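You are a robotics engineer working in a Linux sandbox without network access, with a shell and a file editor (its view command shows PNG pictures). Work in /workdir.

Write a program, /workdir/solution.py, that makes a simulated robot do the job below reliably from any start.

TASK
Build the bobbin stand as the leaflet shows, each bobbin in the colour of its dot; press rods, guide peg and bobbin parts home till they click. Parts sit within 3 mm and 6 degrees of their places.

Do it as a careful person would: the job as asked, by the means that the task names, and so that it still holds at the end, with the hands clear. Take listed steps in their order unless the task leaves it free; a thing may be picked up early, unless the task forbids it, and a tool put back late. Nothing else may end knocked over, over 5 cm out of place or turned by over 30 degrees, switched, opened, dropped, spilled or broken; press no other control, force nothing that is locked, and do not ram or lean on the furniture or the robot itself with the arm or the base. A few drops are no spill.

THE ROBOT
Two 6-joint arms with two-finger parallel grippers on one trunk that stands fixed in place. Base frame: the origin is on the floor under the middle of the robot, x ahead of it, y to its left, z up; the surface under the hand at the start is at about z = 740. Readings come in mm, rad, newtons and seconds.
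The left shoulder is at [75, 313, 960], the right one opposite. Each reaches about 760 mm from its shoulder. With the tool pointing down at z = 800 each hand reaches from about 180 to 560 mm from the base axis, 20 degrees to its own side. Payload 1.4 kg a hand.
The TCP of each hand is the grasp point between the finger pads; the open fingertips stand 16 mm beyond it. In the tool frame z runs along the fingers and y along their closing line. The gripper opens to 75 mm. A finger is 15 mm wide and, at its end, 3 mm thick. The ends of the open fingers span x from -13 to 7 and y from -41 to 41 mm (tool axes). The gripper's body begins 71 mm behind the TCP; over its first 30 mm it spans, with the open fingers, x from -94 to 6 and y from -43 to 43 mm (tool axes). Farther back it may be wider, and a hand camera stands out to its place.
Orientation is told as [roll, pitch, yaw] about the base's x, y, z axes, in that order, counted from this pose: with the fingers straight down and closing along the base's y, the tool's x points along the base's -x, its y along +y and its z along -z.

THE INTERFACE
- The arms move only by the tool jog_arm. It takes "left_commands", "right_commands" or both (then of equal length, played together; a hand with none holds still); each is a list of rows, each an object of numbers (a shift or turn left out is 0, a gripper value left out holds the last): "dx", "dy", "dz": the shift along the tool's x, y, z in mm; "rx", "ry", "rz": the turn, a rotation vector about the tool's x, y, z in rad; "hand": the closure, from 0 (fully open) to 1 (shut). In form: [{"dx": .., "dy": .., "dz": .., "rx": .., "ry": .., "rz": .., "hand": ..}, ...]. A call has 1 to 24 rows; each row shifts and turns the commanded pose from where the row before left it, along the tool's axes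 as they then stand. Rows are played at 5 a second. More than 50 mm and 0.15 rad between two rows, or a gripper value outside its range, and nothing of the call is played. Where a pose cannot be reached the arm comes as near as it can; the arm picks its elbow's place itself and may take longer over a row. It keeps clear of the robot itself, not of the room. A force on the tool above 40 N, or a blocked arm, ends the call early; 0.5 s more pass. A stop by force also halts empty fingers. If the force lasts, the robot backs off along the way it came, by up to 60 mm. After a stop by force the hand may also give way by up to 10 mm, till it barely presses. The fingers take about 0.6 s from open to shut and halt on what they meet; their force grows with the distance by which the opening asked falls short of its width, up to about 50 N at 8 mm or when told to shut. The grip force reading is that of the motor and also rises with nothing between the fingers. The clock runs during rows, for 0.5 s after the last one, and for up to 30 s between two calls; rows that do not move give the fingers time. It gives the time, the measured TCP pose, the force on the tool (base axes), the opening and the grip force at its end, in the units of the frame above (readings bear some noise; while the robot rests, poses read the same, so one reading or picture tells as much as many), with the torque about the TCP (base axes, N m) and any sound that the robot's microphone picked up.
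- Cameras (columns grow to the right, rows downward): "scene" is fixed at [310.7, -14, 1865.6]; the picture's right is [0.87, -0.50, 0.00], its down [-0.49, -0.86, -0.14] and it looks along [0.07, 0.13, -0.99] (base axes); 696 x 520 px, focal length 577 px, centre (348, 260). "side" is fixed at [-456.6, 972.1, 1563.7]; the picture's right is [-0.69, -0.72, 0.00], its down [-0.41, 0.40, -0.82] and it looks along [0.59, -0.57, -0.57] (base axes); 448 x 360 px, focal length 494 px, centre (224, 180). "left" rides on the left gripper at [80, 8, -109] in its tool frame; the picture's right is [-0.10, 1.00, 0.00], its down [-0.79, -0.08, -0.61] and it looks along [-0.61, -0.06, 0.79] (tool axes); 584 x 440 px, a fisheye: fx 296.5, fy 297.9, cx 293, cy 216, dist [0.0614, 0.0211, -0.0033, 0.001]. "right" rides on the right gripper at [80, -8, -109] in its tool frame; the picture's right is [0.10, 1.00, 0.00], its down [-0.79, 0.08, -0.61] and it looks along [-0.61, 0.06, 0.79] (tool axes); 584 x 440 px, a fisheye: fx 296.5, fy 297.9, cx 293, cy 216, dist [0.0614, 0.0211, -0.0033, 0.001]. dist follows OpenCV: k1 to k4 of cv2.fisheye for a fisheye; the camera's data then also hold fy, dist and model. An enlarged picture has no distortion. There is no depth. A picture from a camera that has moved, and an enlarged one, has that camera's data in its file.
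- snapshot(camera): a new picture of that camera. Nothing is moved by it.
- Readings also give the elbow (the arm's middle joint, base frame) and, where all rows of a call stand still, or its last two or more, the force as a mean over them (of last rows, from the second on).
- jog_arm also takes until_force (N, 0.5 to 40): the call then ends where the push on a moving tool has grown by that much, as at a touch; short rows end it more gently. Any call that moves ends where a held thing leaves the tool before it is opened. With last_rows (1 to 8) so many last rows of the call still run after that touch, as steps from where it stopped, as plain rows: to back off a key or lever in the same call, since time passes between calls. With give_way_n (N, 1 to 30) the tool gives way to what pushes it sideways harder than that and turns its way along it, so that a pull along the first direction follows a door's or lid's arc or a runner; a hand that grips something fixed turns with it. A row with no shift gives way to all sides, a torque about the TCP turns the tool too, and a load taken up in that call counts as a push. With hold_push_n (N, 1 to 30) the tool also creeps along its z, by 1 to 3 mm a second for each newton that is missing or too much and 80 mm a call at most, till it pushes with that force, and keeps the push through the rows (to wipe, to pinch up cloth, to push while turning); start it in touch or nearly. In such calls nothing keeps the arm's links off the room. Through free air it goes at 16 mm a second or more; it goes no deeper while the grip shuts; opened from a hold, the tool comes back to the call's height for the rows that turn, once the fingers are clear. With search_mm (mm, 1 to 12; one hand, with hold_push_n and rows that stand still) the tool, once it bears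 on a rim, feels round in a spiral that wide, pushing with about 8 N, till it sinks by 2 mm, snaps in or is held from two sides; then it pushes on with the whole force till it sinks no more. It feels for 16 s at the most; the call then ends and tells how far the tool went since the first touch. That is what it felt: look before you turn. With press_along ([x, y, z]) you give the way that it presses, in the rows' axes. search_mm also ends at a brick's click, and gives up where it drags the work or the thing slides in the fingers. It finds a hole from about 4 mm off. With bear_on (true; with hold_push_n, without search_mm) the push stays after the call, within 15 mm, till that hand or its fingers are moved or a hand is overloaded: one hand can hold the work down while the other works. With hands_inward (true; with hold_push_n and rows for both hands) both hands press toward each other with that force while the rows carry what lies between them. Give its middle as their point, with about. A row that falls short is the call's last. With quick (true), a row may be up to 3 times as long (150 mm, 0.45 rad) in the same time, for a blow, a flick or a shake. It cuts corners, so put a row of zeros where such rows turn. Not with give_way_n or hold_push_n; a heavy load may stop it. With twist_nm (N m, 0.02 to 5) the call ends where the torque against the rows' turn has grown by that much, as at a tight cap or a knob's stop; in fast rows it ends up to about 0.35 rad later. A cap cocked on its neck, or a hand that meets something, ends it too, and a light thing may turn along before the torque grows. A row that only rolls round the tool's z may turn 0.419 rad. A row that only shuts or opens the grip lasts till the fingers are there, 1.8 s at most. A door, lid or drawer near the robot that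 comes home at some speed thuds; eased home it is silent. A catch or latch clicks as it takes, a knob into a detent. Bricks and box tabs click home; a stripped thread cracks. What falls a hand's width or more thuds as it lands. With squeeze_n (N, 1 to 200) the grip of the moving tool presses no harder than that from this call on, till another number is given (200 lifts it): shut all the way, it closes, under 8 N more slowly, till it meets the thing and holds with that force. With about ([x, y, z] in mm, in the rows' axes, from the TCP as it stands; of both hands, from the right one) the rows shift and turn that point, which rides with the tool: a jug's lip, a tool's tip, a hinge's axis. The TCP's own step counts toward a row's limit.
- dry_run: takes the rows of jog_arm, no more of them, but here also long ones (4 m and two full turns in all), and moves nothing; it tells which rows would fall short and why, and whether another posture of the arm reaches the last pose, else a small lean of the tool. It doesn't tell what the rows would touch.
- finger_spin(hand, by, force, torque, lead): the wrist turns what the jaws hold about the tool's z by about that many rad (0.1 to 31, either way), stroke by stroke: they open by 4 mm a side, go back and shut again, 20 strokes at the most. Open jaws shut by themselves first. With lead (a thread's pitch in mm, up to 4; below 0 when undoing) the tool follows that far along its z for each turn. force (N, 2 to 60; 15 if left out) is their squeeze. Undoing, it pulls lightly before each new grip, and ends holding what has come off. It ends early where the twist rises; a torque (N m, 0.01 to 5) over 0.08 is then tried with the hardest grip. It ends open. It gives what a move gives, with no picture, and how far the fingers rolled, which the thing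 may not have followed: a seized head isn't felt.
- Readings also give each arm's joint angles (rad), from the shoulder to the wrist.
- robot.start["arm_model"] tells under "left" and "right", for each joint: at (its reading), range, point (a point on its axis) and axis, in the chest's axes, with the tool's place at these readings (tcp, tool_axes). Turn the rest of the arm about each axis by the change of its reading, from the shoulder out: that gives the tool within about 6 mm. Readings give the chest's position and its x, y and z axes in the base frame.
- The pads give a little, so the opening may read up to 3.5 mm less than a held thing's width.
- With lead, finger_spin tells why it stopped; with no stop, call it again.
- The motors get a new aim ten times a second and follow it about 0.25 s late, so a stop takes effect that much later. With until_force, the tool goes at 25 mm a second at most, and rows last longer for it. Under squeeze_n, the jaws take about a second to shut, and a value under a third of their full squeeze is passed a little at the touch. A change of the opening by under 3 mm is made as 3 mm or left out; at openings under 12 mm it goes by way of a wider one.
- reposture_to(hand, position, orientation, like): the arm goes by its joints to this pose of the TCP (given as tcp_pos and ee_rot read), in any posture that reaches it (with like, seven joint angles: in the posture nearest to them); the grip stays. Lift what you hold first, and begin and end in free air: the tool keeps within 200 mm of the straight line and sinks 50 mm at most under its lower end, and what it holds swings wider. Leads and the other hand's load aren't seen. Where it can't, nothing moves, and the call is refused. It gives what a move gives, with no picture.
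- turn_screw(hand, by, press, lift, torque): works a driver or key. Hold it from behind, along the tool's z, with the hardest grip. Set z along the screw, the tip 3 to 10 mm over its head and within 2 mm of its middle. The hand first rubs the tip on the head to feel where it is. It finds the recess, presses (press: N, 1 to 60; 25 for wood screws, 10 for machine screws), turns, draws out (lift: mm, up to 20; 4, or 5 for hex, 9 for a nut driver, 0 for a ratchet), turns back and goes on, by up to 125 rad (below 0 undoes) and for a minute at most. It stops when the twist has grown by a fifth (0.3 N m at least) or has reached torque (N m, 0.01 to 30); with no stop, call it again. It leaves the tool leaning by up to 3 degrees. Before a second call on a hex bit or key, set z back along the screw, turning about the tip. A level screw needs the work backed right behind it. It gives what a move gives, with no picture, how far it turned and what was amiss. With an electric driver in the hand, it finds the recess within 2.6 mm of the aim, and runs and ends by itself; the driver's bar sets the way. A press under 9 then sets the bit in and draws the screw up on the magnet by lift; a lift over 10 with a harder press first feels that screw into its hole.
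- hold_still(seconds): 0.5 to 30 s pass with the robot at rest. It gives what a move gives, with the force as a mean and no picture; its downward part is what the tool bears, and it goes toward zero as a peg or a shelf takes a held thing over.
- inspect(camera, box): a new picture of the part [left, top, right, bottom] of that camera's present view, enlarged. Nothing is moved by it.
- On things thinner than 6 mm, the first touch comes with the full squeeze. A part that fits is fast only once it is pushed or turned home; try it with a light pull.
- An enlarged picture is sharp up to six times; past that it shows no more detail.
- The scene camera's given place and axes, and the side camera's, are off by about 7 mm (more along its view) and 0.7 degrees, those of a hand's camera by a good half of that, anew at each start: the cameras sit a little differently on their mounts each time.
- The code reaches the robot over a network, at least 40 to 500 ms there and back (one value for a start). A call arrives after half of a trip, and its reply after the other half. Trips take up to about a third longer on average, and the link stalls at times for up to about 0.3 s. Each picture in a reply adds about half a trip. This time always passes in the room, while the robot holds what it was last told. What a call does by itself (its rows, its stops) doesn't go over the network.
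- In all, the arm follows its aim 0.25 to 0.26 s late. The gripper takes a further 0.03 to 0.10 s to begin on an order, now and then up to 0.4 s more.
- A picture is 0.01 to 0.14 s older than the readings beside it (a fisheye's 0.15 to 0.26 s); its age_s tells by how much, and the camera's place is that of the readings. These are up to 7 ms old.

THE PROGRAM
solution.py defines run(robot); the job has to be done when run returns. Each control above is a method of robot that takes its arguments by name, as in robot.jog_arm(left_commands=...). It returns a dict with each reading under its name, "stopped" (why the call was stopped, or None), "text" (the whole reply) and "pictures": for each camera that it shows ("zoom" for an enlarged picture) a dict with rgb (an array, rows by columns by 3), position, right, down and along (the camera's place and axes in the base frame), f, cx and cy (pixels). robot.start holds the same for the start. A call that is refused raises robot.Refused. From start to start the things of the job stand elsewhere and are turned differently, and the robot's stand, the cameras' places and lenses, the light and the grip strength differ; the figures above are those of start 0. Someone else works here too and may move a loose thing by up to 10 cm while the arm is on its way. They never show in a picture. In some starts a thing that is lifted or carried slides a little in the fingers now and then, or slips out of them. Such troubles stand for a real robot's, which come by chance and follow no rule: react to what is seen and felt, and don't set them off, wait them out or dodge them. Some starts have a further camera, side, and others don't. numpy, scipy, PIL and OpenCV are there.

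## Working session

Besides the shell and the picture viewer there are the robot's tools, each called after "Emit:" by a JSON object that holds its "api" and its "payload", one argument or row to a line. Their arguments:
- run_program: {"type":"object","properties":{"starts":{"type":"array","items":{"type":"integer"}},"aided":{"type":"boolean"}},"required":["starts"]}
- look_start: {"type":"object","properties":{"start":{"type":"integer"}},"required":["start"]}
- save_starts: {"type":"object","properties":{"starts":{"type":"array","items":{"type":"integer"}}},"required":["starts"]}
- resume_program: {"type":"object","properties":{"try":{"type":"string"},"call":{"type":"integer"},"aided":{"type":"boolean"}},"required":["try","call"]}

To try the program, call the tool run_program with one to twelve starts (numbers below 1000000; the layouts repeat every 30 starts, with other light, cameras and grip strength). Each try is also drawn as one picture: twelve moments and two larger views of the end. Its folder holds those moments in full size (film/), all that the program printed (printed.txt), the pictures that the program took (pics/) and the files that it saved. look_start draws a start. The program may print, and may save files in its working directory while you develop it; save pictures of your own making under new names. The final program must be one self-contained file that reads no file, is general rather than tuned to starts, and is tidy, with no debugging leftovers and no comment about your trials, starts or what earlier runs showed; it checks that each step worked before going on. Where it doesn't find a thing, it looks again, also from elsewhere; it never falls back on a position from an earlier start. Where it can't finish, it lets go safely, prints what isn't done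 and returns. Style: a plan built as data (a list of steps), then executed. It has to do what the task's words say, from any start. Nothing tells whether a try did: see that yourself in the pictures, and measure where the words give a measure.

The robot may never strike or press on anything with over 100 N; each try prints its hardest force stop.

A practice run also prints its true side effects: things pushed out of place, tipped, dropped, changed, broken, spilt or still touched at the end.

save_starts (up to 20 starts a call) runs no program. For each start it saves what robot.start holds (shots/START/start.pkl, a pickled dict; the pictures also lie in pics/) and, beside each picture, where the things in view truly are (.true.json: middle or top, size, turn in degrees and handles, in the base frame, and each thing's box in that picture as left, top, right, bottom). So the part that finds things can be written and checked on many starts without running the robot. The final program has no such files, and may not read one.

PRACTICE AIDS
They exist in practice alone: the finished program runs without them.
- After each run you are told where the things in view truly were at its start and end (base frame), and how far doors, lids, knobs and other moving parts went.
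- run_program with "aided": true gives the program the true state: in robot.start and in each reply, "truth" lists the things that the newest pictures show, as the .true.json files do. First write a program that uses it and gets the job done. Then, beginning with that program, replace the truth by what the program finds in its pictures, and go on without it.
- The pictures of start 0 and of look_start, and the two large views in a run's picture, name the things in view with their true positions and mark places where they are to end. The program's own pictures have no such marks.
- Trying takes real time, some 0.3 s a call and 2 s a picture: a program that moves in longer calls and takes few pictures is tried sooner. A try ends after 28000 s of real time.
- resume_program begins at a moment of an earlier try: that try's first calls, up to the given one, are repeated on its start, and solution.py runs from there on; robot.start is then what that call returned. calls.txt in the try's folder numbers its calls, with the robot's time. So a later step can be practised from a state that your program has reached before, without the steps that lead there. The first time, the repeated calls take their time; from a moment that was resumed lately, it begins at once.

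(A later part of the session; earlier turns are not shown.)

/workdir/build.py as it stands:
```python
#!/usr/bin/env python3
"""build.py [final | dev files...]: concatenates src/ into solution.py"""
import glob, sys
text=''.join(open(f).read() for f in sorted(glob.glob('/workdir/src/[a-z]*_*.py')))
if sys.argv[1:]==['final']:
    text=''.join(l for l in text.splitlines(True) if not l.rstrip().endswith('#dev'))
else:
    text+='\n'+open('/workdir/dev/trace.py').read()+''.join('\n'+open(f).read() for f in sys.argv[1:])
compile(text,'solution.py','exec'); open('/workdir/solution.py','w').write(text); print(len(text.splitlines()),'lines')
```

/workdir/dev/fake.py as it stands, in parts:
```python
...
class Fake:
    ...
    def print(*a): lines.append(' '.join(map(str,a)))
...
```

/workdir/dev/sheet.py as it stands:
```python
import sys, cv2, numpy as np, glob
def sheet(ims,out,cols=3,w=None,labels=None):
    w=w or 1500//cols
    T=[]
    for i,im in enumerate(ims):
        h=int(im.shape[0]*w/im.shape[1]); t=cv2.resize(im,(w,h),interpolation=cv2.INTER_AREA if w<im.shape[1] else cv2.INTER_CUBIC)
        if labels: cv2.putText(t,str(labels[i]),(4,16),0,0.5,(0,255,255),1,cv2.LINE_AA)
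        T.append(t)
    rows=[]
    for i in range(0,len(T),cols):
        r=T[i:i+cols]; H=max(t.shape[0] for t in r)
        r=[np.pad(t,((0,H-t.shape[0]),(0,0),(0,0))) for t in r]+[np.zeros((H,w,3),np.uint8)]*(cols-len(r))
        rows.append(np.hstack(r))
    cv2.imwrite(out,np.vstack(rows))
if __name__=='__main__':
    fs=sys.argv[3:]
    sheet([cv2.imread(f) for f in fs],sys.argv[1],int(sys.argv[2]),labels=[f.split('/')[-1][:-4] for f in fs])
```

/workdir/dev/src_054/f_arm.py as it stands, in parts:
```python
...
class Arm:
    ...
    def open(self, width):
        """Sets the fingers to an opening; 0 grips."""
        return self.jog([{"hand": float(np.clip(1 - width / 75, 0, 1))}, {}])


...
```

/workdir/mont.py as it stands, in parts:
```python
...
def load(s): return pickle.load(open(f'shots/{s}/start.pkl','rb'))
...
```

```bash
cd /workdir && cat src/j_hands.py; cat runs/054_start22/printed.txt | cut -c1-200 | head -60
```

```text
# --------------------------------------------------- taking and fitting parts

PECKS = np.r_[[(0, 0), (0, 0)], ring(1.1, n=3), ring(2.0, n=4)]
STAR = np.r_[[(0, 0)], ring(1, n=6)[[0, 3, 1, 4, 2, 5]], [(0, 0)]] @ np.eye(2, 3)
STROKE, TURNING_HEIGHT, LIGHT_PUSH = 0.52, 5.0, 2.0
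ALONG_PADS = np.array([1, 0, 1, 0, 1, 0])


class Hand:
    """What an arm does with a part."""

    def __init__(self, bench, arm):
        self.bench, self.arm = bench, arm

    def where(self):
        """The held part's pose by the arm's readings."""
        return self.arm.tool @ self.arm.load.pose

    def take(self, part, move, rise):
        arm, bench = self.arm, self.bench
        part.pose, hold = move.pick.tool @ move.grasp.pose, inv(move.grasp.pose)
        bench.set_fingers(arm, move.pick.opening)
        bench.make_room(arm, move.pick.tool, shift(0, 0, rise) @ move.pick.tool)
        ready = move.pick.tool @ shift(0, 0, -BACK_OFF)
        bench.travel(arm, ready)
        self.make_sure(part, hold)
        try:
            self.approach(part, hold)
            arm.open(0)
            trace("grip", arm.width, arm.force)  #dev
            if not -5 < arm.width - move.grasp.width < 3:
                raise Trouble(f"the grip on the {part} is {arm.width:.0f} mm wide")
        except Trouble:
            part.lost = True
            arm.open(move.pick.opening)
            arm.straight(ready, step=8)
            raise
        off_hold = untwist(inv(arm.tool) @ part.pose @ hold) * ALONG_PADS
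        arm.held, arm.load = part, Load(part.shape, twist(off_hold) @ move.grasp.pose)
        check(arm.straight(shift(0, 0, rise) @ arm.tool, step=5))
        self.feel()

    def make_sure(self, part, hold):
        """Checks from nearby that a part and those around it lie as they did when the hold was planned."""
        planned = part.pose
        match = self.bench.relocate(self.arm, part)
        if norm(untwist(inv(planned) @ part.pose)[3:]) > 0.12 or leeway(self.arm.model.rough(part.pose @ hold)) < 0.03:
            part.lost = match < 0.6
            raise Trouble(f"the {part} lies otherwise than it seemed")

    def approach(self, part, hold):
        """Brings the open fingers around a part, looking again as they get nearer."""
        arm = self.arm
        arm.settle(part.pose @ hold @ shift(0, 0, -24), 2.0)
        self.bench.sharpen(arm, part, 2, 3)
        arm.settle(part.pose @ hold @ shift(0, 0, -9), 1.3)
        arm.settle(part.pose @ hold, 1.0, tries=4)

    def feel(self):
        """Finds how the held part sits in the fingers."""
        self.check_grip()
        best = self.inspect(self.where())
        if best.match < 0.5 or evidence(best) < 22:
            best = max(best, self.inspect(self.grope()), key=evidence)
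        if evidence(best) > 22:
            self.arm.load = Load(best.shape, inv(self.arm.tool) @ best.pose)

    def probe(self, at, mm, turn):
        """A body for the held part, which may have slid and pivoted between the pads."""
        latitude = spread((mm, 0.7, mm), (1.5, turn, 1.5), self.arm.tool[:3, :3])
        return Body(self.arm.load.shape, at, latitude, apply(inv(at), self.arm.tool[:3, 3]))

    def inspect(self, at):
        """The held part as an enlarged picture shows it near the pose at."""
        view, probes = self.arm.look(apply(at, self.arm.load.shape.corners)), []
        for wide in (1, 3):
            probes.append(self.probe(at, 2 * wide, 4 * wide))
            align([view], probes[-1:], reaches=(16 + 8 * wide, 8, 3, 2), search=True)
            trace("feel", probes[-1].match, probes[-1].seen, deg(untwist(inv(self.arm.tool) @ probes[-1].pose @ inv(self.arm.load.pose))))  #dev
            if probes[-1].match > 0.65:
                break
        best = max(probes, key=lambda probe: probe.match - 0.08 * probes.index(probe))
        best = slid([view], self.arm.held.kind, best, at)
        show("feel", [view], [best])  #dev
        return best

    def grope(self):
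        """The likeliest pose of a held part that has shifted far between the pads."""
        arm, view = self.arm, self.arm.look()
        shifts = itertools.product((-14, 0, 14), (-14, 0, 14), degrees(-45, 46, 15))
        probes = [self.probe(arm.tool @ shift(x, 0, z) @ hinged(10, EY * turn) @ arm.load.pose, 5, 6)
                  for x, z, turn in shifts]
        for probe in probes:
            align([view], [probe], reaches=(18, 5, 2), search=True)
        trace("grope", np.sort([evidence(p) for p in probes])[::-1][:6].round(), deg(untwist(inv(arm.tool) @ max(probes, key=evidence).pose @ inv(arm.load.pose))))  #dev
        return max(probes, key=evidence).pose

    def check_grip(self):
        if self.arm.width < 3:
            raise Trouble(f"the {self.arm.held} has slipped from the fingers")

    def set_down(self, tool, opening, rise):
        """Lets go of the held part at a pose of the tool."""
        arm, part = self.arm, self.arm.held
        self.bench.make_room(arm, tool)
        self.bench.travel(arm, shift(0, 0, rise) @ tool)
        self.check_grip()
        arm.straight(shift(0, 0, -2.5) @ tool, step=4, rest=1)
        part.pose, part.lost, part.views = tool @ arm.load.pose, part.overturned, []
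        self.release(opening)

    def release(self, opening):
        arm = self.arm
        arm.open(opening)
        arm.held = arm.load = None
        check(arm.straight(arm.tool @ shift(0, 0, -12), step=4))
        check(arm.straight(arm.tool @ shift(0, 0, 12 - BACK_OFF), step=12))


class Guide:
    """Leads a held part down onto its seat. Heights count from the seat."""

    def __init__(self, hand, step, planned):
        self.hand, self.bench, self.arm, self.part = hand, hand.bench, hand.arm, hand.arm.held
        self.step, self.planned, self.gates = step, planned, [gate - step.seat[2] for gate in step.gates]
        self.foot = UP * self.part.kind.height * (planned[2, 2] < 0)
        self.feet = self.foot + np.outer((-88, 88) if self.part.kind is RAIL_KIND else (0,), EX)
        self.seat, self.clicks, self.way, self.force = apply(planned, self.foot), self.arm.rig.clicks, 0, 0
        self.part.pose = planned

    @property
    def clicked(self):
        return self.arm.rig.clicks > self.clicks

    def goal(self, height, aside=(0, 0)):
        turn = self.planned[:3, :3]
        if self.part.kind is not RAIL_KIND:
            turn = swing(self.part.pose[:3, 2], self.planned[:3, 2]) @ self.part.pose[:3, :3]
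        return pose(turn, self.seat + (*aside, height) - turn @ self.foot)

    def tool(self, height, aside=(0, 0)):
        return self.goal(height, aside) @ inv(self.arm.load.pose)

    def offset(self):
        """Where the foot is, counted from the seat."""
        return apply(self.hand.where(), self.foot) - self.seat

    def height(self):
        return self.offset()[2]

    def passes(self, height):
        """The poses that the tool will pass or aim at from a height on."""
        arm, home = self.arm, self.tool(0)
        strained = arm.model.strained(arm.posture(home), apply(arm.load.pose, self.foot), -0.8 * self.step.force * UP)
        way_down = [self.tool(h) for h in np.linspace(height, 0, int(height / 45) + 2)]
        return [*way_down, arm.model.tool(strained), home @ shift(0, 0, -BACK_OFF)]

    def hover(self):
        top = self.tool(self.gates[0] + HOVER)
        self.bench.make_room(self.arm, *self.passes(self.gates[0] + HOVER))
        self.bench.travel(self.arm, top)
        self.hand.feel()

    def watch(self, height):
        """Has the other hand look at where the foot comes to a height."""
        across = 12 * unit(self.arm.tool[:3, 0] * (1, 1, 0))
        mouths = apply(self.goal(height), self.feet)
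        points = np.array([mouth + side * across + up * UP for mouth in mouths
                           for side in (-1, 1) for up in (2, 12, 24)])
        self.bench.watch(self.arm.other, points, self.passes(height + 4))

    def look(self, height):
        """Measures with both hands' cameras where the part is in the fingers and over the stand."""
        arm = self.arm
        for again in (False, True):
            if again:
                self.hand.feel()
            self.hand.check_grip()
            focus = np.r_[apply(self.hand.where(), self.part.shape.corners), apply(self.goal(height - 20), self.feet)]
            probe = self.bench.measure(self.part, self.hand.where(), focus)
            if probe.match > 0.45:
                break
        else:
            raise Trouble(f"the {self.part} is not to be seen in the fingers")
        trace("  in hand", deg(untwist(inv(arm.tool) @ probe.pose @ inv(arm.load.pose))))  #dev
        self.part.pose, arm.load = probe.pose, Load(probe.shape, inv(arm.tool) @ probe.pose)
        trace("  offset", apply(probe.pose, self.feet) - apply(self.planned, self.feet), np.degrees(probe.pose[:2, 2]))  #dev

    def sink(self, height):
        """Goes down to a height, looking again whenever the part meets with resistance."""
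        for _ in range(5):
            if (self.height() < height + 4
                    or not self.arm.straight(self.tool(height), step=12, until_force=12)["stopped"]):
                return
            self.look(self.height())
        raise Trouble(f"the {self.part} catches on its way down")

    def thread(self, height):
        """Brings the foot past a rim at a height, pecking round about if it catches."""
        arm = self.arm
        self.watch(height)
        if height + 12 < self.height() < height + HOVER + 10:
            self.look(height)
        self.sink(height + 6)
        for attempt, aside in enumerate(PECKS):
            if attempt % 2 == 0 or attempt == 1:
                self.look(height)
            arm.settle(self.tool(height + 2.5, aside), 1.0 if height == self.gates[0] else 1.8,
                       apply(arm.load.pose, self.feet))
            if self.dip(height, aside):
                return
            check(arm.straight(self.tool(height + 5, self.offset()[:2]), self.tool(height + 5, aside), step=4))
        raise Trouble(f"the {self.part} does not go in")

    def astray(self):
        return norm(self.offset()[:2]) > 7.5

    def dip(self, rim, aside):
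        """Tries to get the foot past a rim, gently at first and then with a growing push; tells whether it did."""
        for depth in (4, 8):
            check(self.arm.straight(self.tool(rim - depth, aside), step=1.5))
            trace("  dip", rim - depth, self.height(), self.arm.force)  #dev
            if self.height() > rim - 1.5:
                break
        if self.height() > rim - 5:
            for force, sway in ((1.5, 2), (5, 2), (8, 2.5)):
                if self.height() > rim - 5 and not self.clicked and not self.astray():
                    self.bear(force, sway, aside)
            self.ease()
        return self.height() < rim - 4 and not self.astray() or self.clicked

    def bear(self, force, sway=0.0, aside=None):
        """Pushes the foot straight down, and sways it to all sides meanwhile (both in N)."""
        arm, offset = self.arm, self.offset()
        tool, foot = self.tool(offset[2], offset[:2] if aside is None else aside), apply(arm.load.pose, self.foot)
        if force > self.force and norm(offset[:2]) > 12:
            raise Trouble(f"the {self.part} is not over its place")
        if force > self.force and self.bench.room_to_press(arm, tool, foot, force) < 0:
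            raise Trouble(f"there is no room to press the {self.part}")
        self.force = force
        check(arm.push(tool, foot, *((sway * STAR if sway else np.zeros((1, 3))) - force * UP)))
        trace("  bear", force, sway, self.offset(), arm.force, self.clicked)  #dev

    def ease(self):
        while self.force > LIGHT_PUSH:
            self.bear(max(self.force - 8, LIGHT_PUSH))

    def press(self, sway, probing):
        """Pushes the part home with a growing force and eases off; when probing, only if it stands proud at first."""
        check(self.arm.straight(self.tool(max(self.height() - 12, 0)), step=3, rest=1))
        for force in range(4, self.step.force + 1, 4):
            if self.clicked or force == 8 and probing and self.height() < 2.2:
                break
            self.bear(force, sway * (force <= 8))
        self.ease()

    def about(self, turn):
        return shift(*self.seat) @ flat(0, 0, 0, turn) @ shift(*-self.seat)

    def free_turn(self, way):
        """How far the hand can go round the seat one way."""
        clutter, model = self.bench.clutter(), self.arm.model
        for turn in np.linspace(0, 2 * STROKE, 9):
            tools = [self.about(way * (turn + STROKE / 4)) @ self.tool(height) for height in (0, TURNING_HEIGHT)]
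            if any(leeway(model.rough(T)) < 0.08 or clutter.slack(model, T, self.arm.width + 14, enough=2) < 1
                   for T in tools):
                break
        return turn

    def orbit(self, turn, height):
        self.part.pose = self.about(turn) @ self.part.pose
        check(self.arm.straight(self.tool(height), step=6))

    def turn_on(self):
        """Raises the part a little and turns it on, from a new grip farther back if the hand has no room."""
        arm, rooms = self.arm, {way: self.free_turn(way) for way in (1, -1)}
        way = self.way = self.way or max(rooms, key=rooms.get)
        back = min(rooms[-way], STROKE) * (rooms[way] < 0.45 * STROKE)
        ahead = min(back + rooms[way], STROKE)
        trace("  turn on", rooms[1], rooms[-1], way, back, ahead)  #dev
        self.bench.make_room(arm, *(self.about(way * turn) @ self.tool(0)
                                    for turn in np.linspace(-back, max(ahead - back, 0), 5)))
        if back:
            arm.open(arm.width + 14)
            try:
                self.orbit(-way * back, self.height())
                arm.settle(self.tool(0), 1.5)
            finally:
                arm.open(0)
            self.hand.feel()
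        check(arm.straight(self.tool(TURNING_HEIGHT), step=3))
        self.orbit(way * ahead, TURNING_HEIGHT)
        self.watch(0)
        self.look(0)

    def lead(self):
        """Threads the part and presses it home. A keyed part that sinks in without a click is turned till it takes."""
        jams, turns, proud = 0, 0, False
        for attempt in itertools.count():
            for gate in self.gates:
                if self.height() > gate - 2.5:
                    self.thread(gate)
            if self.height() > 20:
                self.watch(0)
                self.sink(12)
                self.look(0)
            self.press(sway=1.5 * proud * jams, probing=self.step.keyed and not proud)
            if self.clicked:
                return
            self.look(0)
            proud = self.height() > 1.5
            jams += proud
            if jams == 3:
                break
            if proud:
                continue
            if self.step.keyed and turns < 6:
                turns += 1
                self.turn_on()
            elif attempt or not self.step.clicks:
                return
        if self.height() > 2:
            raise Trouble(f"the {self.part} does not go home")

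    def verify(self):
        """Checks by sight that a part which has been let go sits on its seat."""
        part, home = self.part, self.part.pose
        probe = self.bench.measure(part, home, apply(home, part.shape.corners))
        miss = norm(apply(probe.pose, self.feet) - apply(home, self.feet), axis=1).max()
        trace("verify", str(part), probe.match, miss, np.degrees(angle(probe.pose[:3, 2], home[:3, 2])))  #dev
        if probe.match < 0.4 or miss > 2.6 or angle(probe.pose[:3, 2], home[:3, 2]) > 0.09:
            part.pose, part.lost = probe.pose, probe.match < 0.4
            raise Trouble(f"the {part} does not sit in its place")

    def break_off(self):
        """Lifts a part that is barely in clear of the stand; one that is threaded is lowered and let go."""
        arm, top = self.arm, self.gates[0]
        if norm(self.offset()[:2]) > 15 or self.height() > top + 12:
            return
        deep = self.height() < top - 9 and not self.astray()
        with contextlib.suppress(Trouble):
            arm.straight(arm.tool, step=5)
            arm.straight(shift(0, 0, (0 if deep else top + 15) - self.height()) @ arm.tool,
                         step=5, until_force=8 if deep else 15)
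        if self.height() < top - 2:
            self.part.pose, self.part.lost, self.part.views = self.hand.where(), self.height() > 12, []
            self.hand.release(arm.width + 14)
Trying again: the guide peg is not where it was.
Trying again: the grip on the guide peg is 0 mm wide.
Trying again: the orange end lies otherwise than it seemed.
Trying again: there is no way to take the orange end.
Trying again: there is no way to take the orange end.
Trying again: there is no way to take the orange end.
Trying again: there is no way to take the orange end.
Trying again: there is no way to take the orange end.
Trying again: there is no way to take the orange end.
Trying again: there is no way to take the orange end.
Trying again: there is no way to take the orange end.
Trying again: there is no way to take the orange end.
Trying again: there is no way to take the orange end.
Trying again: there is no way to take the orange end.
Trying again: there is no way to take the orange end.
Trying again: there is no way to take the orange end.
Giving up: too many attempts have failed.
Not done: the orange end is not fitted.
Not done: the rail is not fitted.
```

```bash
cd /workdir && ./build.py dev/xt.py && python - <<'E'
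import json
d=json.load(open('shots/22/pics/000_scene.true.json'))
for t in (d['things'] if isinstance(d,dict) else d):
    print({k:v for k,v in t.items() if k not in ('box',)})
E
cat dev/lib.py | head -40; (timeout 400 python dev/fake.py 22 | cut -c1-600)
```

```text
2593 lines
{'name': 'bobbin stand plank', 'centre': [420.0, -18.0, 755.0], 'size': [270.0, 120.0, 30.0], 'yaw': 5.0, 'tilt': 0, 'foot_top_z': [740.0, 770.0]}
{'name': 'orange bobbin whorl', 'centre': [269.0, 467.0, 760.0], 'size': [60.0, 60.0, 28.0], 'yaw': -71.0, 'tilt': 0, 'foot_top_z': [746.0, 774.0]}
{'name': 'teal bobbin whorl', 'centre': [463.0, 347.0, 760.0], 'size': [60.0, 60.0, 28.0], 'yaw': 175.0, 'tilt': 0, 'foot_top_z': [746.0, 774.0]}
{'name': 'purple bobbin whorl', 'centre': [383.0, 434.0, 760.0], 'size': [60.0, 60.0, 28.0], 'yaw': -91.0, 'tilt': 0, 'foot_top_z': [746.0, 774.0]}
{'name': 'beech top rail', 'centre': [419.0, -256.0, 756.0], 'size': [210.0, 22.0, 20.0], 'yaw': -83.0, 'tilt': 0, 'foot_top_z': [746.0, 766.0]}
{'name': 'white guide peg', 'centre': [357.0, -232.0, 755.0], 'size': [18.0, 18.0, 60.0], 'yaw': -112.0, 'tilt': 90, 'foot_top_z': [745.0, 765.0]}
{'name': 'steel bobbin rod', 'centre': [487.0, -174.0, 820.0], 'size': [8.0, 8.0, 148.0], 'yaw': -83.0, 'tilt': 0, 'foot_top_z': [746.0, 894.0]}
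{'name': 'orange bobbin core', 'centre': [354.0, -179.0, 763.0], 'size': [33.0, 33.0, 70.0], 'yaw': 24.0, 'tilt': 90, 'foot_top_z': [741.0, 784.0]}
{'name': 'orange bobbin end', 'centre': [195.0, 310.0, 756.0], 'size': [60.0, 60.0, 30.0], 'yaw': 39.0, 'tilt': 24, 'foot_top_z': [727.0, 786.0]}
{'name': 'steel bobbin rod', 'centre': [492.0, -223.0, 820.0], 'size': [8.0, 8.0, 148.0], 'yaw': -83.0, 'tilt': 0, 'foot_top_z': [746.0, 894.0]}
{'name': 'teal bobbin core', 'centre': [260.0, -350.0, 763.0], 'size': [33.0, 33.0, 70.0], 'yaw': 93.0, 'tilt': 90, 'foot_top_z': [742.0, 783.0]}
{'name': 'teal bobbin end', 'centre': [514.0, 458.0, 761.0], 'size': [60.0, 60.0, 30.0], 'yaw': 15.0, 'tilt': 2, 'foot_top_z': [745.0, 778.0]}
{'name': 'steel bobbin rod', 'centre': [498.0, -273.0, 820.0], 'size': [8.0, 8.0, 148.0], 'yaw': -83.0, 'tilt': 0, 'foot_top_z': [746.0, 894.0]}
{'name': 'purple bobbin core', 'centre': [366.0, -339.0, 763.0], 'size': [33.0, 33.0, 70.0], 'yaw': 54.0, 'tilt': 90, 'foot_top_z': [740.0, 785.0]}
{'name': 'purple bobbin end', 'centre': [355.0, 312.0, 761.0], 'size': [60.0, 60.0, 30.0], 'yaw': 180.0, 'tilt': 3, 'foot_top_z': [744.0, 778.0]}
{'name': 'bobbin core tray', 'centre': [377.0, -267.0, 755.0], 'size': [260.0, 340.0, 30.0], 'yaw': -83.0, 'tilt': 0, 'foot_top_z': [740.0, 770.0]}
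import glob, pickle, time, sys, json
for f in sorted(glob.glob('/workdir/src/[a-y]*_*.py')): exec(compile(open(f).read(),f,'exec'))
np.set_printoptions(precision=2, suppress=True, linewidth=170)
sys.path.insert(0,'/workdir/dev')
from sheet import sheet
def readT(r,n): return pose(Rotation.from_euler('xyz',r[n+'_ee_rot']).as_matrix()@FINGERS_DOWN,r[n+'_tcp_pos'])
def nominal(s):
    R=np.c_[[-0.0975*s,0.995,0],[-0.7866,-0.0771*s,-0.6127],[-0.6097,-0.0597*s,0.7904]]; return pose(orthogonal(R),[80,7.8*s,-109.3])
def draw(v,bodies,k=1,col=None,box=None):
    im=cv2.resize(np.clip(v.rgb[...,::-1],0,255).astype(np.uint8),None,fx=k,fy=k,interpolation=cv2.INTER_CUBIC)
    for i,b in enumerate(bodies):
        if not (b.shape.rings or b.shape.lines or b.shape.flanks): continue
        P,u,n,g=visible_edges(v,b,bodies)
        for p in u: cv2.circle(im,tuple(int(x*16) for x in (p+.5)*k-.5),10,col or [(0,255,0),(255,255,0),(0,255,255),(0,0,255)][i%4],-1,cv2.LINE_AA,4)
    return im
def deg(v): return np.r_[v[:3],np.degrees(v[3:])]
def model(st,n):
    s,mt,e=pickle.load(open('/workdir/dev/models.pkl','rb'))[st,n]; m=ArmModel(s,mt); m.errors=e; return m
def toolOf(m,r,n): return m.tool(joints(m.side,readT(r,n)))
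def fit_params(make,p,sig,groups,reaches=(6,4,3,2,2,2)):
    """groups: list of (pose, spread, [(view,arg,occluders)]) ; make(p,arg)->Shape. returns p, poses"""
    p=np.array(p,float); p0=p.copy(); sig=np.ones(len(p))*sig; Ts=[g[0].copy() for g in groups]; n=len(p)+6*len(groups); tot=np.zeros(n)
    W=np.zeros((n,n)); W[:len(p),:len(p)]=np.diag(1/sig**2)
    for i,g in enumerate(groups): W[len(p)+6*i:len(p)+6*i+6,len(p)+6*i:len(p)+6*i+6]=np.linalg.inv(g[1])
    for reach in reaches:
        JJ=[];SS=[]
        for i,g in enumerate(groups):
            T=Ts[i]
            for v,arg,occ in g[2]:
                eye=apply(inv(T),v.camera[:3,3]); step=np.clip(5*norm(eye)/v.focal[0],.5,6); S=make(p,arg); P,D=S.edges(eye,step)
                dP=[]
                for e in np.eye(len(p)):
                    for h in (1e-4,-1e-4):
                        P2=make(p+h*e,arg).edges(eye,step)[0]
                        if len(P2)==len(P): break
                    dP.append((P2-P)/h@T[:3,:3].T if len(P2)==len(P) else 0*P)
                ok=~S.hides(eye,P,-.15); P=apply(T,P); D=D@T[:3,:3].T; u=v.project(P); ok&=v.shows(u)&(norm(np.cross(D,unit(P-v.camera[:3,3])),axis=1)>.15)
                for o in occ: ok&=~o.hides(v.camera[:3,3],P,.3)
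                if not ok.any(): continue
                P,D,u=P[ok],D[ok],u[ok]; sl=np.stack([v.project(P+.01*e)-u for e in np.eye(3)],-1)/.01
22 cpu 149 t 548 jogs 286 todo 2 watch 24 [-1.3 -0.4  0.4] ['Trying again: the left arm cannot reach there.', 'Trying again: there is no way to take the orange end.', 'Trying again: there is no way to take the orange end.', 'Trying again: there is no way to take the orange end.', 'Trying again: there is no way to take the orange end.', 'Trying again: there is no way to take the orange end.', 'Trying again: there is no way to take the orange end.', 'Trying again: there is no way to take the orange end.', 'Trying again: there is no way to take the orange end.', 'Trying again: there is no way to 
```

View /workdir/shots/22/pics/000_scene.png

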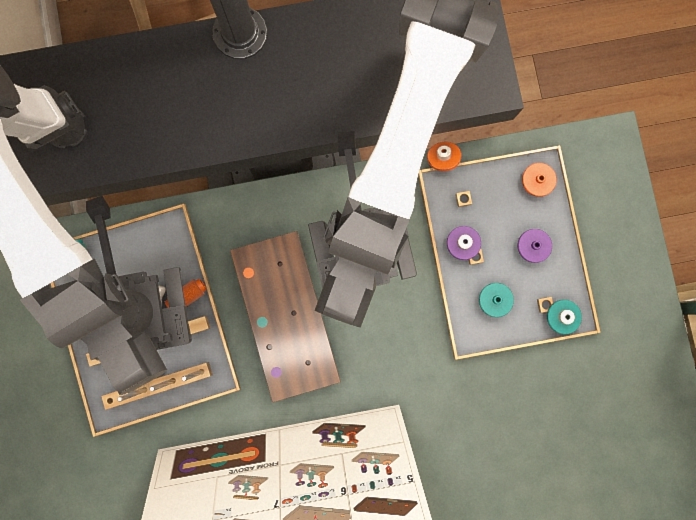

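```bash
cd /workdir && sed -n 60,165p src/a_geometry.py; grep -n "def clutter" -A32 src/i_bench.py; grep -n "def planner" -A22 src/i_bench.py
```

```text
def orthogonal(matrix):
    u, _, v = np.linalg.svd(matrix)
    return u @ v


def angle(a, b):
    return np.arctan2(norm(np.cross(a, b)), np.dot(a, b))


def swing(a, b):
    """The smallest rotation that takes direction a to direction b."""
    return rot(unit(np.cross(a, b)) * angle(a, b))


def heading(v):
    return np.arctan2(v[1], v[0])


def blend(A, B, part):
    turn = untwist(B @ inv(A))[3:]
    return pose(rot(turn * part) @ A[:3, :3], A[:3, 3] + (B[:3, 3] - A[:3, 3]) * part)


# ---------------------------------------------------------------- kinematics

SIDES = {"left": 1, "right": -1}
LOW = np.array([-2.583, -1.536, 0.035, -1.536, 0.035, -2.059])
HIGH = np.array([3.019, 2.059, 3.054, 1.536, 3.107, 2.059])
UPPER_ARM, FOREARM, KINK, WRIST, HAND, HAND_OFFSET = 264.0, 252.24, 0.24019, 74.0, 166.3, 44.0
STIFFNESS = np.array([80.0, 80, 80, 10, 10, 10])
FRICTION = np.array([1.8, 5.0, 2.5, 2.0, 2.2, 2.2]) / 1000
FINGERS_DOWN = np.diag([-1.0, 1.0, -1.0])


def column(side):
    return np.array([60.0, 300.0 * side, 960.0])


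def chain(side, q):
    """Shoulder, elbow, forearm's end and wrist, the six joint axes, and the tool's pose."""
    out = np.array([np.cos(q[0]), -side * np.sin(q[0]), 0])
    across = np.array([-out[1], out[0], 0])
    pitch = q[1] + q[2] + q[3]
    upper, fore, link, hinge = (np.sin(a) * out + np.cos(a) * UP
                                for a in (q[1], q[1] + q[2] - KINK, pitch, pitch - np.pi / 2))
    points = column(side) + np.cumsum([20 * out, UPPER_ARM * upper, FOREARM * fore, WRIST * link], 0)
    z = np.sin(q[4]) * link - side * np.cos(q[4]) * across
    y = np.sin(q[4]) * across + side * np.cos(q[4]) * link
    c, s = np.cos(q[5]), side * np.sin(q[5])
    x, y = -c * hinge - s * y, c * y - s * hinge
    axes = np.array([-side * UP, across, across, across, side * hinge, -side * z])
    return points, axes, pose(np.array([x, y, z]).T, points[3] + HAND * z + HAND_OFFSET * x)


def forward(side, q):
    return chain(side, q)[2]


def joints(side, T):
    """Joint angles for a tool pose or a stack of them; NaN where the arm is too short."""
    x, z = T[..., :3, 0], T[..., :3, 2]
    wrist = T[..., :3, 3] - HAND * z - HAND_OFFSET * x - column(side)
    turn = np.arctan2(wrist[..., 1], wrist[..., 0])
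    c, s = np.cos(turn), np.sin(turn)
    z_out, z_across = z[..., 0] * c + z[..., 1] * s, z[..., 1] * c - z[..., 0] * s
    x_out, x_across = x[..., 0] * c + x[..., 1] * s, x[..., 1] * c - x[..., 0] * s
    pitch = np.arctan2(z_out, z[..., 2]) % (2 * np.pi)
    level = np.hypot(z_out, z[..., 2])
    roll = np.arctan2(-side * x_across, level * (x_out * np.cos(pitch) - x[..., 2] * np.sin(pitch)))
    r = np.hypot(wrist[..., 0], wrist[..., 1]) - 20 - WRIST * np.sin(pitch)
    h = wrist[..., 2] - WRIST * np.cos(pitch)
    cosine = (r * r + h * h - UPPER_ARM ** 2 - FOREARM ** 2) / (2 * UPPER_ARM * FOREARM)
    bend = np.arccos(np.where(np.abs(cosine) < 1, cosine, np.nan))
    lift = np.arctan2(r, h) - np.arctan2(FOREARM * np.sin(bend), UPPER_ARM + FOREARM * np.cos(bend))
    return np.stack([-side * turn, lift, bend + KINK, pitch - lift - bend - KINK,
                     np.arctan2(level, -side * z_across), roll], -1)


def leeway(q):
    """How far (rad) a posture is from the joints' ends and from the stretched elbow."""
    room = np.minimum(np.minimum(q - LOW, HIGH - q).min(-1), q[..., 2] - KINK - 0.2)
    return np.nan_to_num(room, nan=-1.0)


def weight_torques(side, q):
    """The torque (N m) that the links' weight puts on each joint."""
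    (shoulder, elbow, fore, wrist), axes, T = chain(side, q)
    centres = np.array([(shoulder + elbow) / 2, (elbow + fore) / 2, (fore + wrist) / 2,
                        wrist + 20 * T[:3, 2], wrist + 70 * T[:3, 2] + 8 * T[:3, 0]])
    masses = np.triu(np.tile([1.3, 1.0, 0.45, 0.4, 0.7], (5, 1)))
    levers = masses @ centres - masses.sum(1)[:, None] * [shoulder, elbow, fore, wrist, wrist]
    return np.r_[0, 0.00981 * (levers[:, 0] * axes[1:, 1] - levers[:, 1] * axes[1:, 0])]


def push_torques(side, q, point, force):
    """The torque (N m) in each joint with which a point of the tool exerts a force (N)."""
    (shoulder, elbow, fore, wrist), axes, T = chain(side, q)
    pivots = np.array([column(side), shoulder, elbow, fore, wrist, wrist])
    return (axes * np.cross(apply(T, point) - pivots, force)).sum(1) / 1000


def tool_pose(position, yaw, tilt):
    """Fingers down, leaning by tilt toward the heading yaw; the camera rides behind them."""
    return pose(rot(UP * yaw) @ rot(-EY * tilt) @ FINGERS_DOWN, position)
79:    def clutter(self, *without, beside=None, passes=()):
80-        """All but the given things, beside an arm that stays where it is or passes some poses."""
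81-        points = np.vstack([apply(b.pose, b.shape.skin) for b in self.standing(*without)])
82-        floor = TRAY if TRAYS.keys() <= self.fixtures.keys() else ABOVE_ALL
83-        other = np.vstack([beside.points(T) for T in (beside.tool, *passes)]) if beside else []
84-        return Clutter(points, sorted(self.walls.values()), floor, other, self.rig.berth)
85-
86-    def support(self, spots):
87-        """The height of the surface at a spot, or at each of many."""
88-        tops = [(self.plank, (135, 60), PLANK_TOP)] + [(self.fixtures.get(name), (130, 170), TRAY) for name in TRAYS]
89-        inside = [((np.abs((spots - b.pose[:2, 3]) @ b.pose[:2, :2]) < size).all(-1), z) for b, size, z in tops if b]
90-        return np.select(*zip(*inside), TABLE)
91-
92-    def room_to_press(self, arm, T, point, force):
93-        """The room (mm) that is left to the robot's body by the pose to aim at for pressing down with a force."""
94-        q = arm.model.strained(arm.model.rough(T), point, -force * UP)
95-        body = apply(self.fixtures["stand"].pose, STAND.skin)
96-        return min(room_around(body, arm.model.tool(q), arm.model.links(q)[1], 30, None, 10, -30) + 4, 300 * leeway(q))
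97-
98-    def rests(self, part, clear_of=None, lies=None, penned=False):
99-        """Free spots on which a part could be set down: handy for both arms or, if it is to be penned, in a tray."""
100-        points = self.clutter(part).points
101-        spots = patch(150, 400, 16, 41, (450, 50))
102-        spots = spots[spots[:, 1] > self.walls["right"] + 120]
103-        room = cdist(spots, points[points[:, 2] < 950, :2]).min(1)
104-        reach = np.max([norm(spots - column(side)[:2], axis=1) for side in SIDES.values()], 0)
105-        effort = reach - 3 * np.minimum(room, 80) + 1000 * penned * (self.support(spots) != TRAY)
106-        effort[room < 30] = np.inf
107-        if clear_of:
108-            effort[norm(spots - clear_of.middle[:2], axis=1) < 170] = np.inf
109-        for _ in range(12):
110-            if np.isinf(effort).all():
111-                return
120:    def planner(self, part, absent=(), holder=None):
121-        """A planner for all holds of a part, or for the one that a holder has on it."""
122-        grasps = part.kind.righting if part.overturned else part.kind.grasps
123-        holds = list(itertools.product(self.arms, grasps))
124-        if holder:
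125-            holds = [(holder, Grasp(holder.load.pose, holder.width + 1, 0))]
126-        return Planner(self, self.clutter(part, *absent), part.kind, holds)
127-
128-    def blockers(self, part):
129-        """A small set of loose parts without which a part could be taken."""
130-        near = [p for p in self.loose() if p is not part and not p.lost and norm(p.middle - part.middle) < 220]
131-        near.sort(key=lambda p: -norm(p.middle[:2] - part.middle[:2]))
132-
133-        def ease(absent):
134-            planner = self.planner(part, absent)
135-            return planner.ease(planner.stances(part.spot))
136-
137-        enough = ease(near) - 2.5
138-        for other in list(near):
139-            if ease([p for p in near if p is not other]) > enough:
140-                near.remove(other)
141-        return near[::-1] if np.isfinite(enough) else []
142-
```

```bash
cd /workdir && cat src/f_arm.py
```

```text
# ---------------------------------------------------------------------- arms

UNFIXED = np.eye(4)


class Trouble(Exception):
    """A step did not work out; it may be tried again."""


class Rig:
    """The robot with both arms, whose state follows every reply.

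    The arms keep berth mm farther from each other than from things.
    """

    def __init__(self, robot):
        self.robot, self.clicks, self.berth = robot, 0, 25.0
        self.arms = [Arm(self, name) for name in SIDES]
        self.note(robot.start)

    def note(self, reply):
        for arm in self.arms:
            arm.read(reply)
        self.clicks += any(word in str(reply.get("heard")) for word in ("snap", "click"))
        self.time = reply["time"]
        self.reply = reply  #dev
        if reply.get("heard") or reply.get("stopped"): trace("!!", reply["time"], reply.get("heard"), reply["stopped"])  #dev
        return reply

    def call(self, tool, **arguments):
        try:
            return self.note(getattr(self.robot, tool)(**arguments))
        except self.robot.Refused as refusal:
            raise Trouble(f"{tool} was refused: {refusal}")

    def lens(self, name):
        view = View(self.robot.start["pictures"][name])
        view.mat = mat_tone(view)
        return view

    def look(self, name, lens, points=None):
        """A new view through the named camera's lens, enlarged on the points if there are any."""
        if points is None:
            picture = self.robot.snapshot(camera=name)["pictures"][name]
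        else:
            pixels = lens.project(points)
            half = np.minimum(max(np.ptp(pixels, axis=0).max() / 2 + 12, 50), lens.size / 2)
            middle = np.clip((pixels.min(0) + pixels.max(0)) / 2, half, lens.size - half)
            box = [int(v) for v in (*(middle - half), *(middle + half))]
            picture = self.robot.inspect(camera=name, box=box)["pictures"]["zoom"]
        return View(picture, lens.camera, [arm.body() for arm in self.arms], lens.mat)


class Arm:
    """An arm and its camera. tool is the tool's true pose, with what the last look found amiss (fix) put right.

    The robot aims at the posture wish + lead, where lead makes up for the joints' friction.
    """

    def __init__(self, rig, name):
        self.rig, self.name, self.side = rig, name, SIDES[name]
        self.q, self.way, self.fix = None, 0.0, UNFIXED
        self.held = self.load = None
        self.lens = rig.lens(name)
        self.model = ArmModel(self.side, inv(self.told(rig.robot.start)) @ self.lens.camera)

    def told(self, reply):
        turn = Rotation.from_euler("xyz", reply[f"{self.name}_ee_rot"]).as_matrix()
        return pose(turn @ FINGERS_DOWN, reply[f"{self.name}_tcp_pos"])

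    def read(self, reply):
        q = joints(self.side, self.told(reply))
        if np.isnan(q).any():
            q = np.delete(reply[f"{self.name}_joint angles"], 2)
        before, self.q, self.width = self.q, q, reply[f"{self.name}_grip_width"]
        self.force = np.array(reply.get(f"{self.name}_mean force", reply[f"{self.name}_ft_force"]))  #dev
        if before is None:
            self.rebase(np.zeros(6))
        else:
            self.way = np.clip(self.way + (q[0] - before[0]) / 0.0015, -1, 1)
            self.update()

    def update(self, fix=None):
        self.fix = self.fix if fix is None else fix
        flex = self.model.sag * STIFFNESS * (self.wish + self.lead - self.q)
        self.tool = self.fix @ self.model.tool(self.q - flex, self.way)

    @property
    def other(self):
        return self.rig.arms[self is self.rig.arms[0]]

    def body(self):
        return Body(gripper_shape(round(self.width)), self.tool)

    def bulk(self):
        """The arm's links and what the hand holds, as bodies."""
        links = [Body(Shape().hull((axis[:, None] + BALL).reshape(-1, 3)), np.eye(4))
                 for axis in self.model.links(self.q)]
        return links + ([Body(self.load.shape, self.tool @ self.load.pose)] if self.load else [])

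    def points(self, T):
        """Points all over the arm and its load with the tool at T, for the other arm to keep away from."""
        hand = [PALM.skin[::6], fingers(FINGER.skin[::3], self.width)]
        if self.load:
            hand.append(apply(self.load.pose, self.load.shape.skin[::6]))
        links = np.vstack(self.model.links(np.nan_to_num(self.model.rough(T))))
        return np.r_[apply(T, np.vstack(hand)), (links[:, None] + BALL).reshape(-1, 3)]

    def look(self, points=None):
        self.lens.camera = self.tool @ self.model.mount
        return self.rig.look(self.name, self.lens, points)

    def rebase(self, lead):
        """Takes the posture that the arm has for the one that it was sent to."""
        self.wish, self.lead, self.trim = self.q, lead, np.zeros(6)
        self.update()

    def jog(self, rows, **options):
        reply = self.rig.call("jog_arm", **{f"{self.name}_commands": rows}, **options)
        if reply["stopped"]:
            self.rebase(np.zeros(6))
        return reply

    def play(self, postures, rest=0, **options):
        """Moves through postures and rests for some rows. A row that falls short leaves the aim somewhere along it."""
        postures = np.array([*postures, *[postures[-1]] * rest]) + self.trim
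        for first in range(0, len(postures), 24):
            wishes, leads = [self.wish, *postures[first:first + 24]], [self.lead]
            for change in np.diff(wishes, axis=0):
                leads.append(np.clip(leads[-1] + 1.5 * change, -FRICTION, FRICTION))
            aims = [forward(self.side, q) for q in np.add(wishes, leads)]
            steps = [untwist(inv(A) @ B).round(6).tolist() for A, B in zip(aims, aims[1:])]
            reply = self.jog([dict(zip(("dx", "dy", "dz", "rx", "ry", "rz"), step)) for step in steps], **options)
            if reply["stopped"]:
                break
            shortfall = "".join(str(reply[key]) for key in reply if "reach" in key)
            row = int(re.findall(r"\d+", shortfall + " 1")[0])
            self.wish = np.mean(wishes[row - 1:row + 1], 0) if shortfall else wishes[-1]
            self.lead = leads[row if shortfall else -1]
            self.update()
            if shortfall:
                trace("SHORT", shortfall, self.tool[:3, 3], self.other.tool[:3, 3], self.q)  #dev
                self.rig.berth = min(self.rig.berth + 15 * ("other arm" in shortfall), 80)
                raise Trouble(f"the {self.name} arm fell short")
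        return reply

    def posture(self, T):
        q = self.model.readings(inv(self.fix) @ T, self.way)
        if leeway(q) < -0.15:
            raise Trouble(f"the {self.name} arm cannot reach there")
        return q

    def follow(self, path, speed=40):
        """Goes through free air along a list of postures, starting and ending gently."""
        fine = np.vstack([between(self.side, a, b, speed / 4, speed / 1400) for a, b in zip(path, path[1:])])
        marks, last, self.fix = [0], len(fine) - 1, UNFIXED
        while marks[-1] < last:
            marks.append(marks[-1] + int(np.clip(min(marks[-1] + 2, (last - marks[-1]) / 2), 1, 4)))
        self.rebase(self.lead)
        check(self.play(fine[marks], rest=1))
        trace("  followed", (1000 * (self.wish - self.q)).round())  #dev
        self.rebase(self.lead)

    def straight(self, *tools, step=15, rest=0, **options):
        """Moves the tool along straight lines through the given poses."""
        postures = []
        for A, B in zip((self.fix @ self.model.tool(self.wish - self.trim, self.way), *tools), tools):
            change = untwist(inv(A) @ B)
            count = int(max(norm(change[:3]) / step, norm(change[3:]) / 0.08)) + 1
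            postures += [self.posture(blend(A, B, (i + 1) / count)) for i in range(count)]
        return self.play(postures, rest, **options)

    def settle(self, T, mm, points=np.zeros((1, 3)), tries=6):
        """Goes to the pose T and corrects the aim until points that ride with the tool are in place.

        It takes more tries if the last one has overshot. Corrections that did not help, as when the tool touches
        something, are taken back.
        """
        offs, trim = [], self.trim
        while len(offs) < tries or len(offs) < tries + 4 and offs[-1] > min(offs) + 2:
            check(self.straight(T))
            miss = inv(self.tool) @ T
            offs.append(norm(apply(miss, points) - points, axis=1).max())
            trace("settle", deg(untwist(miss)), offs[-1])  #dev
            if offs[-1] < mm and norm(untwist(miss)[3:]) < 0.015 * mm:
                return
            self.trim = np.clip(self.trim + 0.4 * (self.posture(T) - self.q), -0.02, 0.02)
        if offs[-1] > 0.8 * offs[0]:
            self.trim = trim
        if offs[-1] > mm + 3:
            raise Trouble(f"something is in the way of the {self.name} hand")

    def push(self, T, point, *forces):
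        """Holds the pose T while a point of the tool exerts one force after another."""
        q, aims = self.posture(T), [self.wish - self.trim]
        for force in np.array(forces) @ T[:3, :3] @ forward(self.side, q)[:3, :3].T:
            aims += [*between(self.side, aims[-1], self.model.strained(q, point, force), 8, 0.04)]
            aims.append(aims[-1])
        return self.play(aims[1:], rest=1)

    def open(self, width):
        """Sets the fingers to an opening; 0 grips."""
        return self.jog([{"hand": float(np.clip(1 - width / 75, 0, 1))}, {}])


def check(reply):
    if reply["stopped"]:
        raise Trouble(f"a move was stopped: {reply['stopped']}")
```

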